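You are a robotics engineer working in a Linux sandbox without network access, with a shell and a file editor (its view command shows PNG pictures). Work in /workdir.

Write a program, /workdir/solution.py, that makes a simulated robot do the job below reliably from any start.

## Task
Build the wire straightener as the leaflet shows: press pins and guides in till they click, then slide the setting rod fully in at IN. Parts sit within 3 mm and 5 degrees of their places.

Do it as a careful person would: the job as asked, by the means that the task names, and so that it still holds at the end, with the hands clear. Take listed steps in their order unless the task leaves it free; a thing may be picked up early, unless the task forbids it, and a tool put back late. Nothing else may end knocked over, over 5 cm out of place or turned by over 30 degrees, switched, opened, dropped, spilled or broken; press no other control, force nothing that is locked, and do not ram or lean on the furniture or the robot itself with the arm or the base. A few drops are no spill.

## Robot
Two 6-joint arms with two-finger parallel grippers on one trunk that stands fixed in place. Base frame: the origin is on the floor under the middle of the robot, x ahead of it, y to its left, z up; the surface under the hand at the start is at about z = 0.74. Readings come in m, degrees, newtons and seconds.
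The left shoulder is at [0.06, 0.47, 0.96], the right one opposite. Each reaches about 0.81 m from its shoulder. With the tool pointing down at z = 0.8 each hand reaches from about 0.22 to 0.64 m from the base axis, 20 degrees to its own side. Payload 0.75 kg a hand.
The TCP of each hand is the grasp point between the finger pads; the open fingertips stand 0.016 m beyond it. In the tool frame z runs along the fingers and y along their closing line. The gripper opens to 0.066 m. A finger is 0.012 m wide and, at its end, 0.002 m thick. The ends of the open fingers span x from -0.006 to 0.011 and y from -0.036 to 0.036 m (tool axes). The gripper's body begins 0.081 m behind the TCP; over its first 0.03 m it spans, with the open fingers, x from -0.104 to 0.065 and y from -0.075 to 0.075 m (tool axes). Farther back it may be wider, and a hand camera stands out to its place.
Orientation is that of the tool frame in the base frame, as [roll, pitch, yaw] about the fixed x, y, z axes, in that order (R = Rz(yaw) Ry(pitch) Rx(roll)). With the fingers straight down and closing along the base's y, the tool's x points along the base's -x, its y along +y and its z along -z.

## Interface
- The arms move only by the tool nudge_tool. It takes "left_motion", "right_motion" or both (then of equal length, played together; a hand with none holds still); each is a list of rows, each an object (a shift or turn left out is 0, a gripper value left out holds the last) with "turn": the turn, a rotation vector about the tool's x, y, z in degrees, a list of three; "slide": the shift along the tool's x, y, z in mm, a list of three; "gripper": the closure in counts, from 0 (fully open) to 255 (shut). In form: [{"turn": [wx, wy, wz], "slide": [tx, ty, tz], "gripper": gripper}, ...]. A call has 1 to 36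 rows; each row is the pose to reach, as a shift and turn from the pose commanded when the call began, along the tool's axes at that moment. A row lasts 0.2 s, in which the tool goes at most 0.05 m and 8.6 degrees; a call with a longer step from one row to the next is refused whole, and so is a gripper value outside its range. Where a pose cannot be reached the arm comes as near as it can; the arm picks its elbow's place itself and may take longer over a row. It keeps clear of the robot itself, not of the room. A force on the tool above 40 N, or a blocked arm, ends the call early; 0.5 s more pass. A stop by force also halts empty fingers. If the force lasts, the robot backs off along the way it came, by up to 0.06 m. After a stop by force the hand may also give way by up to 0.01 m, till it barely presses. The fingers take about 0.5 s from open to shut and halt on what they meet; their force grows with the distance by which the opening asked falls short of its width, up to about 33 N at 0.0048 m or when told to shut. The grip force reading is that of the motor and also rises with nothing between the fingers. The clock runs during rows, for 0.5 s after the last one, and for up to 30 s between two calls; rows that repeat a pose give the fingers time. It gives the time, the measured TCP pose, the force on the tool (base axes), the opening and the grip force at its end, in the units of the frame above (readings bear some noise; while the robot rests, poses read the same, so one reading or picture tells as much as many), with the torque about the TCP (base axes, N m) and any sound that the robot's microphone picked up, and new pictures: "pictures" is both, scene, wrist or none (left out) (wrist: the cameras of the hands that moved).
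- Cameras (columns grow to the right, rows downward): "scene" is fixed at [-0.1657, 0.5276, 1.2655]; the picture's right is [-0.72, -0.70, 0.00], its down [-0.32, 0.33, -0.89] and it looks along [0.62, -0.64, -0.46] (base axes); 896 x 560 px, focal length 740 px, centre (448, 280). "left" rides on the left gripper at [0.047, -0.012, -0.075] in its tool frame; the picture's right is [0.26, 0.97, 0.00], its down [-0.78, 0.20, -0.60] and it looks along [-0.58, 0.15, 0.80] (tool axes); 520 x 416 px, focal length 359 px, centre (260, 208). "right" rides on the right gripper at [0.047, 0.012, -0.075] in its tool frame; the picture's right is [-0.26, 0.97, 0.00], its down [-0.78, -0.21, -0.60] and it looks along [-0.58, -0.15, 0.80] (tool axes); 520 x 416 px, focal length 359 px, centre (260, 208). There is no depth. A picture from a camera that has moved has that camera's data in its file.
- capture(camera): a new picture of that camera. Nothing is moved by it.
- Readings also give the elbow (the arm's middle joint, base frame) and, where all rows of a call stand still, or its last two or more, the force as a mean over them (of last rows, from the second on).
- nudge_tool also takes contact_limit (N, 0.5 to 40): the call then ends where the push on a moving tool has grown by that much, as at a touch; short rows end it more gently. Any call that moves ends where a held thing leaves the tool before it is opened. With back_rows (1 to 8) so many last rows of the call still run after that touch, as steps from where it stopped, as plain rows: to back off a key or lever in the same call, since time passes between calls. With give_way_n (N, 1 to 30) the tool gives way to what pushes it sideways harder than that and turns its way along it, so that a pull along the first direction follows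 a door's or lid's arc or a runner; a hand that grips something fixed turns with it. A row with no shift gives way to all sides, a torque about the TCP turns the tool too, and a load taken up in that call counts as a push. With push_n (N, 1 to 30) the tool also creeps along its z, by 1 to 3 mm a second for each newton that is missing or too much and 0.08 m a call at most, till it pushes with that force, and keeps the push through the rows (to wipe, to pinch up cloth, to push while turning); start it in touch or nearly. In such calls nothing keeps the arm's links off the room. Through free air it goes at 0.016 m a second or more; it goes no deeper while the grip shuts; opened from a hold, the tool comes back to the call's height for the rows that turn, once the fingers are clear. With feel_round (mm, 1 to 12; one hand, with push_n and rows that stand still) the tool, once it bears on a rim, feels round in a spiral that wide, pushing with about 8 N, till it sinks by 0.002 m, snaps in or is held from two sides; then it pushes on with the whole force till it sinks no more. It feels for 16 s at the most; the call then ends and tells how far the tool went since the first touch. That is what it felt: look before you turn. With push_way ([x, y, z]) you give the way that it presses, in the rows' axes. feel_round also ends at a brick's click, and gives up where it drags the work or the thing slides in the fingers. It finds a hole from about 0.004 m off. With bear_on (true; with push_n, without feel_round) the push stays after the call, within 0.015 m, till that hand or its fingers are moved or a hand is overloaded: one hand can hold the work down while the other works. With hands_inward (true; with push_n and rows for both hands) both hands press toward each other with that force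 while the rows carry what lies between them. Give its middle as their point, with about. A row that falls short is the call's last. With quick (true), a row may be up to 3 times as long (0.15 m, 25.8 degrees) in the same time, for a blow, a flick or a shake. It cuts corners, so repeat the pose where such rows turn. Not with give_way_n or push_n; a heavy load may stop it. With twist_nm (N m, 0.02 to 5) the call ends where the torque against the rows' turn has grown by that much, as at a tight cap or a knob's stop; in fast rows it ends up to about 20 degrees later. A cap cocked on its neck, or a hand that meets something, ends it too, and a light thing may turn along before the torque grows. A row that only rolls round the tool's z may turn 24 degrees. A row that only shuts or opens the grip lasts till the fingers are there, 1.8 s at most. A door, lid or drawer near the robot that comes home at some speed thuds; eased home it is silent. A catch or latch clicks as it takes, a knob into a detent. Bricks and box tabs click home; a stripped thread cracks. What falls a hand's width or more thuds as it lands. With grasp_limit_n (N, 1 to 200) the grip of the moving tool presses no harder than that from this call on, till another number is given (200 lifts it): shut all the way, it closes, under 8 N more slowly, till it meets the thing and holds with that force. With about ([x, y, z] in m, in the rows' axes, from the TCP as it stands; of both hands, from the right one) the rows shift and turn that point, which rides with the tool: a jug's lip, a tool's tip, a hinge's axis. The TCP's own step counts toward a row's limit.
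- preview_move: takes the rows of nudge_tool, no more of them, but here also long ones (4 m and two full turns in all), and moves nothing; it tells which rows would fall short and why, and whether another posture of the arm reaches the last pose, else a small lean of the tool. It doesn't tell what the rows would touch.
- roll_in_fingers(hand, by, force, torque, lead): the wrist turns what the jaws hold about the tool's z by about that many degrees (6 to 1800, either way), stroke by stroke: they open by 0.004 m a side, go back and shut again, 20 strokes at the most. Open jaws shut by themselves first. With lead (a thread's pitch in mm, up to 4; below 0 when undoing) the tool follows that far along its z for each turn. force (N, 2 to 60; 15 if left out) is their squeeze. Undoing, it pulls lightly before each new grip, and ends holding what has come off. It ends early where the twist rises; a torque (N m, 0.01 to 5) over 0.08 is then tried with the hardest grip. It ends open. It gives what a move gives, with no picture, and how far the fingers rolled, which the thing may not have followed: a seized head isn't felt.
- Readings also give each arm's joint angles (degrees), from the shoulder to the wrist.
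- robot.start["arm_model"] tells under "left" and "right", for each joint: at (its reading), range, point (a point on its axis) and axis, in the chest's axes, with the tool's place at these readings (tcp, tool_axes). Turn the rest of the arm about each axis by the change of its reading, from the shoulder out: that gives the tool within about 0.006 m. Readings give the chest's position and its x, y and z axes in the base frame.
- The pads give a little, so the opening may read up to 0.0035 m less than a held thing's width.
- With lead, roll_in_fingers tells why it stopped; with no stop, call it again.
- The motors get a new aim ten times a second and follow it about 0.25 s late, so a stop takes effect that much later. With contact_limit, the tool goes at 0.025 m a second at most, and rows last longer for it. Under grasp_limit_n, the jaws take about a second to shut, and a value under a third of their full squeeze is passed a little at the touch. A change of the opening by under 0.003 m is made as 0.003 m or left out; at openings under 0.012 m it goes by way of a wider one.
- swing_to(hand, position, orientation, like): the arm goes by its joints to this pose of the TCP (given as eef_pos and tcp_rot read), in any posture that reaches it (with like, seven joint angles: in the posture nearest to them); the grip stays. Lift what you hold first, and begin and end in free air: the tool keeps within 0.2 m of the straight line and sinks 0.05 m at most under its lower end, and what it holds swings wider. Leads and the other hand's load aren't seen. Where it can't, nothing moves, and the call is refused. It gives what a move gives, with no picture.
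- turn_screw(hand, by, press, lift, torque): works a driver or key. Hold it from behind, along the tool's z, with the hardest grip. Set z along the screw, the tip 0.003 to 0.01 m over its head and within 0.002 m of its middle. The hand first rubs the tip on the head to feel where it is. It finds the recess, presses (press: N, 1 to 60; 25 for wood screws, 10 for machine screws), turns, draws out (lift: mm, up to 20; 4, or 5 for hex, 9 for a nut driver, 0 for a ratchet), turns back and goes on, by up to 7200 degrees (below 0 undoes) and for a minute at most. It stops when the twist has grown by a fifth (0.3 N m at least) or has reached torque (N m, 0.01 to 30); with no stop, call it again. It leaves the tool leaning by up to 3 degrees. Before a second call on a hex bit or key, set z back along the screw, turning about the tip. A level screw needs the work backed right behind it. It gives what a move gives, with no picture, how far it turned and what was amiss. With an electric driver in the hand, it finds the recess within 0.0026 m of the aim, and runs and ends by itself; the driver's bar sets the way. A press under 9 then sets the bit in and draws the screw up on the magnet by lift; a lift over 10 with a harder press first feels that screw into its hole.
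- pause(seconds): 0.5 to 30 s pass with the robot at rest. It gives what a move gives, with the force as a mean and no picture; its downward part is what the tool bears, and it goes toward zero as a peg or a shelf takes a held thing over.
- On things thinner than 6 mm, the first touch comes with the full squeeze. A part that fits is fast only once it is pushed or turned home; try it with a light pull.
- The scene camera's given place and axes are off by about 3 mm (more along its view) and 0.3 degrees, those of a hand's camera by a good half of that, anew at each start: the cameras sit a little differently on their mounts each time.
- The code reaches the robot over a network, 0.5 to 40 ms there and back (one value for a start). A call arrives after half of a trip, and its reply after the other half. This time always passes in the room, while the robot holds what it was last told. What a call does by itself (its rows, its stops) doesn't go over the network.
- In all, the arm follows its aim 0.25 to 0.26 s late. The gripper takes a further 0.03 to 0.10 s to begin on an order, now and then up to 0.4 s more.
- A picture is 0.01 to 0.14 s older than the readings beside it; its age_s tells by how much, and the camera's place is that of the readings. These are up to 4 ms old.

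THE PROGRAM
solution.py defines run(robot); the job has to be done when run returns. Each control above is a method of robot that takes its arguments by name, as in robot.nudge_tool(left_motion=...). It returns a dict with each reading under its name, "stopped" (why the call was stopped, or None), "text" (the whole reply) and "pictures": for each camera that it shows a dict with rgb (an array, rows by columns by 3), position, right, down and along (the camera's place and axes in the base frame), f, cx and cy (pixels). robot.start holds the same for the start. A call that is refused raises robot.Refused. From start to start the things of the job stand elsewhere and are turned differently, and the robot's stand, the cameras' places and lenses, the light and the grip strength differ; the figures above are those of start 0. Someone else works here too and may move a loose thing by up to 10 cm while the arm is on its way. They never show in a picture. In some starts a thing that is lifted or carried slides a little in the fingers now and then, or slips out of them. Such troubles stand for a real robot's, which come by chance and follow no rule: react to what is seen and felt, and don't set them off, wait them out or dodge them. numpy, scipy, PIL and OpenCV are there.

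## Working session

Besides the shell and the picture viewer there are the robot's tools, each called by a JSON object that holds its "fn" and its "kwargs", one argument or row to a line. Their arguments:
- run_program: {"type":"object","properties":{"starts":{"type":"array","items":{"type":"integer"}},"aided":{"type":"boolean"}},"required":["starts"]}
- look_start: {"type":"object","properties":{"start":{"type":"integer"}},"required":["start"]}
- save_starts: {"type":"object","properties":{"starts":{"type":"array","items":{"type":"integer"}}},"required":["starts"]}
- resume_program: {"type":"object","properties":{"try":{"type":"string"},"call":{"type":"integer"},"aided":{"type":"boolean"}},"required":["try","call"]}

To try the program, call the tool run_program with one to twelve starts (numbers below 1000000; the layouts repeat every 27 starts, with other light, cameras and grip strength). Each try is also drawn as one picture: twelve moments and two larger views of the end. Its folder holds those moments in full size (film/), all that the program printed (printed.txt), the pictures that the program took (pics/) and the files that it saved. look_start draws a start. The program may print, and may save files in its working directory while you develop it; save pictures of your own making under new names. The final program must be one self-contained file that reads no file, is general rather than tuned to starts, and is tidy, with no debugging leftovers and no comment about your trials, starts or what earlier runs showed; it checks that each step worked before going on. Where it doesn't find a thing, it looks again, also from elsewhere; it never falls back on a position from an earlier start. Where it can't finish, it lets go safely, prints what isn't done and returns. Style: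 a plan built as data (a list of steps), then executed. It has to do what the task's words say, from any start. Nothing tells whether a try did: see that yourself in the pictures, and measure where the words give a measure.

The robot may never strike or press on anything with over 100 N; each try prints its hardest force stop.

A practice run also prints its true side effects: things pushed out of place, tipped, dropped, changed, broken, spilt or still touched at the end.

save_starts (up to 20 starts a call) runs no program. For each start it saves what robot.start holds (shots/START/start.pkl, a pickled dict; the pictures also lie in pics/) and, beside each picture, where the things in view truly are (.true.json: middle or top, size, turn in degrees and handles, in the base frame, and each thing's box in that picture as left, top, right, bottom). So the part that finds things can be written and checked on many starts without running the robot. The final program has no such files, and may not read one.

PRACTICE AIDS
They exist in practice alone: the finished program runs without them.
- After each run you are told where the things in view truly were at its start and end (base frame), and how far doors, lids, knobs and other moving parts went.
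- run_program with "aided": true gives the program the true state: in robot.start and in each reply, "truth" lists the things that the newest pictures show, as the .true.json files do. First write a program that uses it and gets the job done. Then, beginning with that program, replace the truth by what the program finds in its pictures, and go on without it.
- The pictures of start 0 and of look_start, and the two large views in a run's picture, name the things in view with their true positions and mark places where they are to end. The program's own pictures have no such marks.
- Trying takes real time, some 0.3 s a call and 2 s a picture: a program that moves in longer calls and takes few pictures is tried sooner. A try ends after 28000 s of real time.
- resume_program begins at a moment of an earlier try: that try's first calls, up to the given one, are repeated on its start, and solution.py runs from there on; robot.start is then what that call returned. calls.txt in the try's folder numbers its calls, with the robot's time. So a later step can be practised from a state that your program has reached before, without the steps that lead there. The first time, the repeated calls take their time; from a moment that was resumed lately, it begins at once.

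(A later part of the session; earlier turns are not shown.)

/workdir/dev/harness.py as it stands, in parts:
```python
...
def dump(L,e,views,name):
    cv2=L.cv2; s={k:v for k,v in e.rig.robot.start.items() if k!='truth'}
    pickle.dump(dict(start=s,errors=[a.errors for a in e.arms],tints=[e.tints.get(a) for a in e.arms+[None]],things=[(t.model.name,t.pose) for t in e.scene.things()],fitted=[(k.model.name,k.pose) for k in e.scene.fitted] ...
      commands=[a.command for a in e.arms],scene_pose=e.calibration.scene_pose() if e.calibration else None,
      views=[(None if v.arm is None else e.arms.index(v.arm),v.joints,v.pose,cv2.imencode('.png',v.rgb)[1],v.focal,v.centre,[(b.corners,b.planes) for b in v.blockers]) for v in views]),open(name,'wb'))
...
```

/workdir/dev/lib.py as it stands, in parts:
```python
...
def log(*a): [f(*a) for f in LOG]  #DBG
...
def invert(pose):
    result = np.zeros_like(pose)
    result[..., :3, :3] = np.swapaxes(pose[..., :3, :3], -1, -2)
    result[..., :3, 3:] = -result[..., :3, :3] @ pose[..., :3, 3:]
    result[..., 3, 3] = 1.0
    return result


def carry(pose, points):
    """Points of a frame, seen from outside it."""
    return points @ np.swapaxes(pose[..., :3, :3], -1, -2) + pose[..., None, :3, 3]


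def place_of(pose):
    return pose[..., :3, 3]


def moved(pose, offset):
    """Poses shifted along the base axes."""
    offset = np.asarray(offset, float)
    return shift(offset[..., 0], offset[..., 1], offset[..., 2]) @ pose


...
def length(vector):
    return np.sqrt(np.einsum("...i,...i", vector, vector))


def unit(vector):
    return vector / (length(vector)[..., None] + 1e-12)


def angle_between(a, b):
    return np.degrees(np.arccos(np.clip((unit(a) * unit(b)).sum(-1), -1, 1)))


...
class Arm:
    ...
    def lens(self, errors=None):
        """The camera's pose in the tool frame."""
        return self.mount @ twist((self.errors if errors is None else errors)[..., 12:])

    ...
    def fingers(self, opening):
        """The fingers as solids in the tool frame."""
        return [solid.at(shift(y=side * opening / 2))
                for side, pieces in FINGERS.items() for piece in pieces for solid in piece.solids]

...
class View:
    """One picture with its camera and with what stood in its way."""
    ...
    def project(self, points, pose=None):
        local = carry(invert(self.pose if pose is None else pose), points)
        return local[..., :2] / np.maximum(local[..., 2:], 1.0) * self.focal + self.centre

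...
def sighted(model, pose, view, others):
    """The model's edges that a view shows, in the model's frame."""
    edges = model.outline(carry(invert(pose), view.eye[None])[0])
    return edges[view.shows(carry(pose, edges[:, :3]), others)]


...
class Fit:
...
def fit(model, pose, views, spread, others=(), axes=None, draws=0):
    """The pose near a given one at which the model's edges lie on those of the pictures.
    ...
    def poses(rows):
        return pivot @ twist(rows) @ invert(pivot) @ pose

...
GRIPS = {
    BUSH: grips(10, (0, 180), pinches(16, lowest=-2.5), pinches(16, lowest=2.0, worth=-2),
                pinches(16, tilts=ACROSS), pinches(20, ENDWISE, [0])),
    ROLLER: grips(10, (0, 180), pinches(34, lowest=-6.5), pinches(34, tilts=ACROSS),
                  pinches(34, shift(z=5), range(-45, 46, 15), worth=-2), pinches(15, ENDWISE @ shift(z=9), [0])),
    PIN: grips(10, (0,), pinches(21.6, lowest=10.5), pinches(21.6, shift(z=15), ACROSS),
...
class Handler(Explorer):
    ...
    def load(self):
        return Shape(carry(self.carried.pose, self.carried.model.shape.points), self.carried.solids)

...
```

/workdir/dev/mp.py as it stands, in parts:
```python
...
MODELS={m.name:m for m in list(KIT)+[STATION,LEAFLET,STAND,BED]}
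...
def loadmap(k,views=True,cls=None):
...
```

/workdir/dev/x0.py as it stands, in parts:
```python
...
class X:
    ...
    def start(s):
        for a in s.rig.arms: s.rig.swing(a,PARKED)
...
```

View /workdir/dbg/a.png

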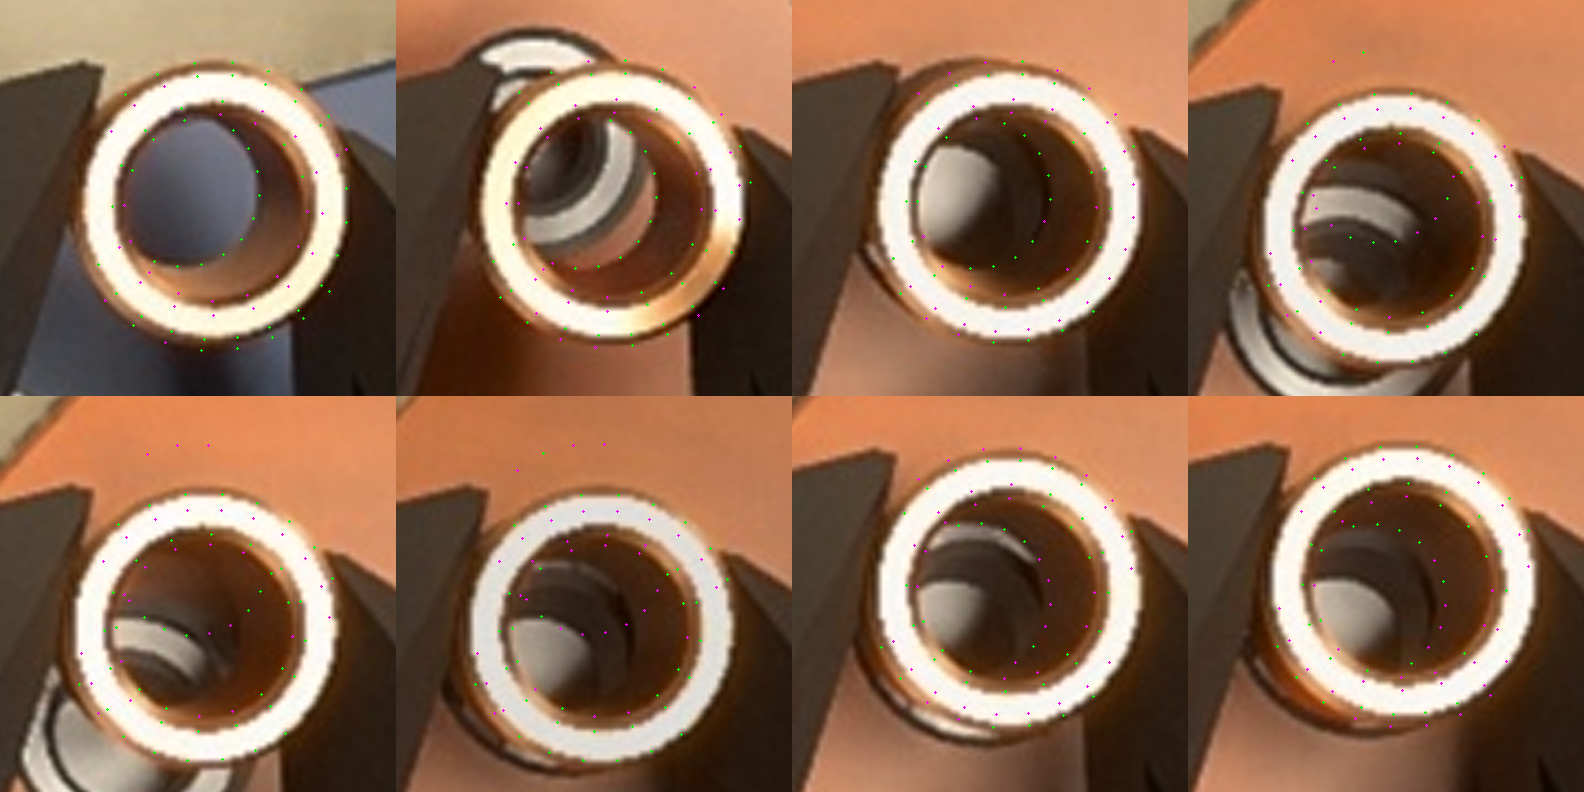

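```bash
cd /workdir/dev; export OMP_NUM_THREADS=1 OPENBLAS_NUM_THREADS=1; cat > r3.py <<'E'
from mp import *
import sys,re
def cases():
    out=[]
    for d in sorted(glob.glob('../runs/016*')+['../runs/013_start6']):
        e,_=loadmap(d+'/map.pkl',False); L=open(d+'/log.txt').read().split('MOVE')[1:]
        for blk in L:
            h=blk.split('\n')[0]; name=h.split()[0]; arm=e.arms['right' in h]; m=re.search(r'gripped ([\d.]+) of ([\d.]+)',blk)
            if not m or 'final' not in h: continue
            ns=[int(n) for n in re.findall(r'  gauge .*\n\s+#(\d+)',blk)][:3]; tilt=float(re.search(r'(?:BEFORE|LANDED).*tilt (\d+)',blk).group(1)) if 'tilt' in blk[len(h):] else None
            if tilt is None: continue
            V=[]
            for n in ns:
                tag,jpg,uv,ok,c=pickle.load(open(d+'/ov/%04d.pkl'%n,'rb')); v=View(dict(e.rig.robot.start['pictures'][arm.hand],rgb=cv2.imdecode(jpg,1)[...,::-1]),arm.lens(),None); v.blockers=arm.fingers(float(m.group(1))); V.append(v)
                if len(V)==1: c0,uv0=c,uv
            M=MODELS[name]; T=GRIPS[M]; ks=[i for i in range(len(T.poses)) if T.seating[i] and T.widths[i]==float(m.group(2))]
            def sc(P):
                u=V[0].project(carry(P,sighted(M,P,V[0],())[:,:3])); D=length(u[:,None]-uv0); return D.min(0).mean()+D.min(1).mean()
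            P=min((invert(T.poses[i]) for i in ks),key=sc); out.append((d[8:],ns,name,P,V))
    return out
if __name__=='__main__':
    C=cases(); pickle.dump(C,open('../dbg/gcases.pkl','wb')); print(len(C))
E
python r3.py; cat > r4.py <<'E'
from mp import *
C=pickle.load(open('../dbg/gcases.pkl','rb'))
S=(2,.6,2.5,.7,1.5,.7)
def multi(M,P,v,n=12):
    rng=np.random.default_rng(1); f=fit(M,P,[v],S,draws=600); fs=[f]
    for k in range(n): fs.append(fit(M,moved(f.pose,rng.normal(size=3)*.4+rng.normal()*1.5*unit(place_of(f.pose)-v.eye)),[v],S,draws=100))
    return f,max(fs,key=lambda f:f.support)
for d,ns,name,P,V in C:
    M=MODELS[name]; s=''
    for v in V:
        f,g=multi(M,P,v); s+=' | %.2f %.2f %s'%(f.support,g.support,np.array2string(place_of(g.pose)-place_of(f.pose),precision=1))
    print(d,ns[0],name,'%.0f'%angle_between(v.eye-place_of(P),P[:3,2]),s)
E
python r4.py | sed -E 's/\[ +/[/g; s/  +/ /g'
```

```text
37
013_start6 2 bush 10 | 0.57 0.66 [0. 0. -0.4] | 0.60 0.62 [0.2 -0.1 -0.7] | 0.56 0.59 [-0.2 0.1 -0. ]
013_start6 16 bush 50 | 0.70 0.73 [-0.1 -0. 0.3] | 0.74 0.76 [-0.2 0.1 0.4] | 0.74 0.74 [0. 0. 0.]
013_start6 34 bush 14 | 0.71 0.73 [0.1 -0.1 -0.2] | 0.70 0.72 [0.2 -0.1 -0.2] | 0.73 0.74 [-0.2 -0. 0.1]
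013_start6 44 bush 8 | 0.77 0.78 [-0. 0. 0.2] | 0.61 0.65 [-0.1 0.1 0.3] | 0.59 0.62 [0.7 0.1 -0.4]
013_start6 70 bush 55 | 0.69 0.71 [0. -0. -0.1] | 0.72 0.75 [0.2 -0.1 -0.7] | 0.70 0.72 [-0.2 0.1 0.3]
013_start6 88 roller 18 | 0.71 0.76 [0.1 -0.1 -0.2] | 0.72 0.76 [-0.1 0.1 0.3] | 0.61 0.66 [-0. -0.1 0.1]
013_start6 102 roller 57 | 0.77 0.77 [0.1 -0. -0.1] | 0.73 0.74 [0. -0. -0.] | 0.65 0.66 [0.1 -0.1 -0.2]
013_start6 120 roller 10 | 0.75 0.78 [0. -0. 0.] | 0.72 0.75 [-0. 0.1 0. ] | 0.71 0.74 [0. 0. -0.1]
013_start6 158 roller 8 | 0.81 0.81 [0. -0. -0.] | 0.70 0.74 [-0.1 0.1 0. ] | 0.75 0.76 [-0.1 0.1 0.3]
013_start6 180 roller 11 | 0.79 0.79 [0. 0. 0.] | 0.75 0.76 [-0. 0. 0.1] | 0.74 0.75 [-0. 0. 0.1]
016_start13 2 bush 15 | 0.73 0.76 [-0. -0.1 0.1] | 0.85 0.87 [0.1 -0. -0.1] | 0.85 0.88 [0. -0. -0.]
016_start13 12 bush 51 | 0.85 0.86 [0.2 -0. -0.3] | 0.83 0.83 [-0. -0. 0.1] | 0.80 0.81 [0.2 -0. -0.4]
016_start13 22 roller 66 | 0.75 0.77 [-0. -0.1 -0. ] | 0.75 0.75 [0. -0. -0.] | 0.71 0.72 [-0. -0. 0.]
016_start13 32 roller 56 | 0.77 0.80 [0. -0. -0.] | 0.79 0.79 [-0. 0. 0.] | 0.76 0.77 [0.1 -0. -0.1]
016_start13 42 roller 56 | 0.79 0.80 [0. 0. -0.1] | 0.74 0.76 [-0. -0. 0.1] | 0.71 0.74 [-0. -0. -0.]
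016_start2 2 bush 18 | 0.73 0.77 [-0.2 0. 0.5] | 0.66 0.79 [-0.9 -0.4 1.4] | 0.67 0.74 [1.2 0.1 -1.3]
016_start2 12 bush 14 | 0.70 0.71 [0. -0. 0.] | 0.71 0.73 [-0.1 -0. 0.2] | 0.68 0.69 [-0.1 -0. 0.1]
016_start2 26 roller 73 | 0.72 0.72 [0. 0. 0.] | 0.67 0.67 [-0.1 -0. 0.2] | 0.67 0.70 [0.2 -0.1 -0.3]
016_start2 36 roller 69 | 0.69 0.74 [0.2 -0. -0.4] | 0.66 0.69 [-0.1 0.1 0.2] | 0.70 0.70 [-0. 0.1 0. ]
016_start2 46 pin 24 | 0.59 0.68 [-0.3 0.2 -0.7] | 0.56 0.63 [-2.2 -0.5 1.3] | 0.54 0.58 [-1.6 0.1 1.1]
016_start2 58 pin 16 | 0.73 0.77 [-0.1 0.1 0. ] | 0.63 0.66 [-0.2 0.1 0.3] | 0.64 0.67 [-0.1 0.2 0.1]
016_start2 72 guide 82 | 0.88 0.90 [0. 0. 0.1] | 0.74 0.74 [0. 0. 0.] | 0.71 0.74 [-0. 0.1 -0.1]
016_start2 86 guide 13 | 0.80 0.84 [-0.4 -0.1 0.6] | 0.92 0.96 [-0. -0.2 -0.2] | 0.95 0.98 [-0. 0.5 0.6]
016_start20 2 bush 28 | 0.73 0.77 [-0.1 0. 0.1] | 0.75 0.77 [0.1 0.1 -0.2] | 0.77 0.81 [-0. 0. 0.1]
016_start20 12 bush 40 | 0.76 0.78 [-0. 0.1 -0.1] | 0.78 0.83 [-0.1 0. 0.1] | 0.77 0.82 [-1.4 -0.3 1.9]
016_start20 30 roller 8 | 0.73 0.76 [0.2 0.1 -0.2] | 0.68 0.70 [0.1 0. -0.1] | 0.73 0.76 [0.2 0.1 -0.2]
016_start20 40 roller 72 | 0.74 0.74 [0.1 0. -0.1] | 0.66 0.69 [0.1 0. -0.3] | 0.68 0.68 [-0. -0. 0.1]
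016_start20 50 pin 29 | 0.65 0.72 [-0.1 -0.1 0.1] | 0.58 0.65 [-0.5 -0.2 0.5] | 0.63 0.72 [0.3 0.2 -0.6]
016_start20 62 guide 63 | 0.72 0.81 [-0.8 -0.5 3. ] | 0.70 0.72 [-0. -0. -0.] | 0.66 0.73 [0.6 0.3 -0.7]
016_start20 76 guide 63 | 0.83 0.87 [-0.5 -0.3 2. ] | 0.72 0.75 [-0.1 -0. 0.2] | 0.65 0.70 [-0.3 0.6 0.6]
016_start6 2 bush 14 | 0.79 0.81 [0. -0. -0.1] | 0.72 0.75 [0.1 -0.1 -0.3] | 0.77 0.80 [0.1 -0.1 -0.5]
016_start6 12 bush 8 | 0.64 0.68 [-0. 0.1 0.1] | 0.57 0.61 [-0.2 0.2 -0.8] | 0.54 0.57 [0.6 -0.4 -1.5]
016_start7 2 bush 7 | 0.63 0.68 [0.8 -0.3 -1.9] | 0.62 0.65 [0.6 -0.2 -1.2] | 0.57 0.58 [0.1 -0.1 -0.3]
016_start9 2 bush 8 | 0.64 0.68 [0.3 -0. -0.7] | 0.67 0.67 [0.1 0. -0.3] | 0.58 0.64 [-1.1 -0.3 0.6]
016_start9 12 bush 69 | 0.63 0.65 [0.1 -0. -0.2] | 0.62 0.65 [-0. 0. 0.1] | 0.66 0.69 [-0. 0. -0.1]
016_start9 22 roller 56 | 0.75 0.76 [-0. -0. 0.] | 0.78 0.79 [-0. 0. 0.] | 0.71 0.77 [-0.1 -0.1 0.1]
016_start9 32 roller 67 | 0.74 0.75 [0.1 -0. -0.2] | 0.70 0.74 [0.1 -0.1 -0.2] | 0.68 0.71 [0.1 -0. -0.1]
```

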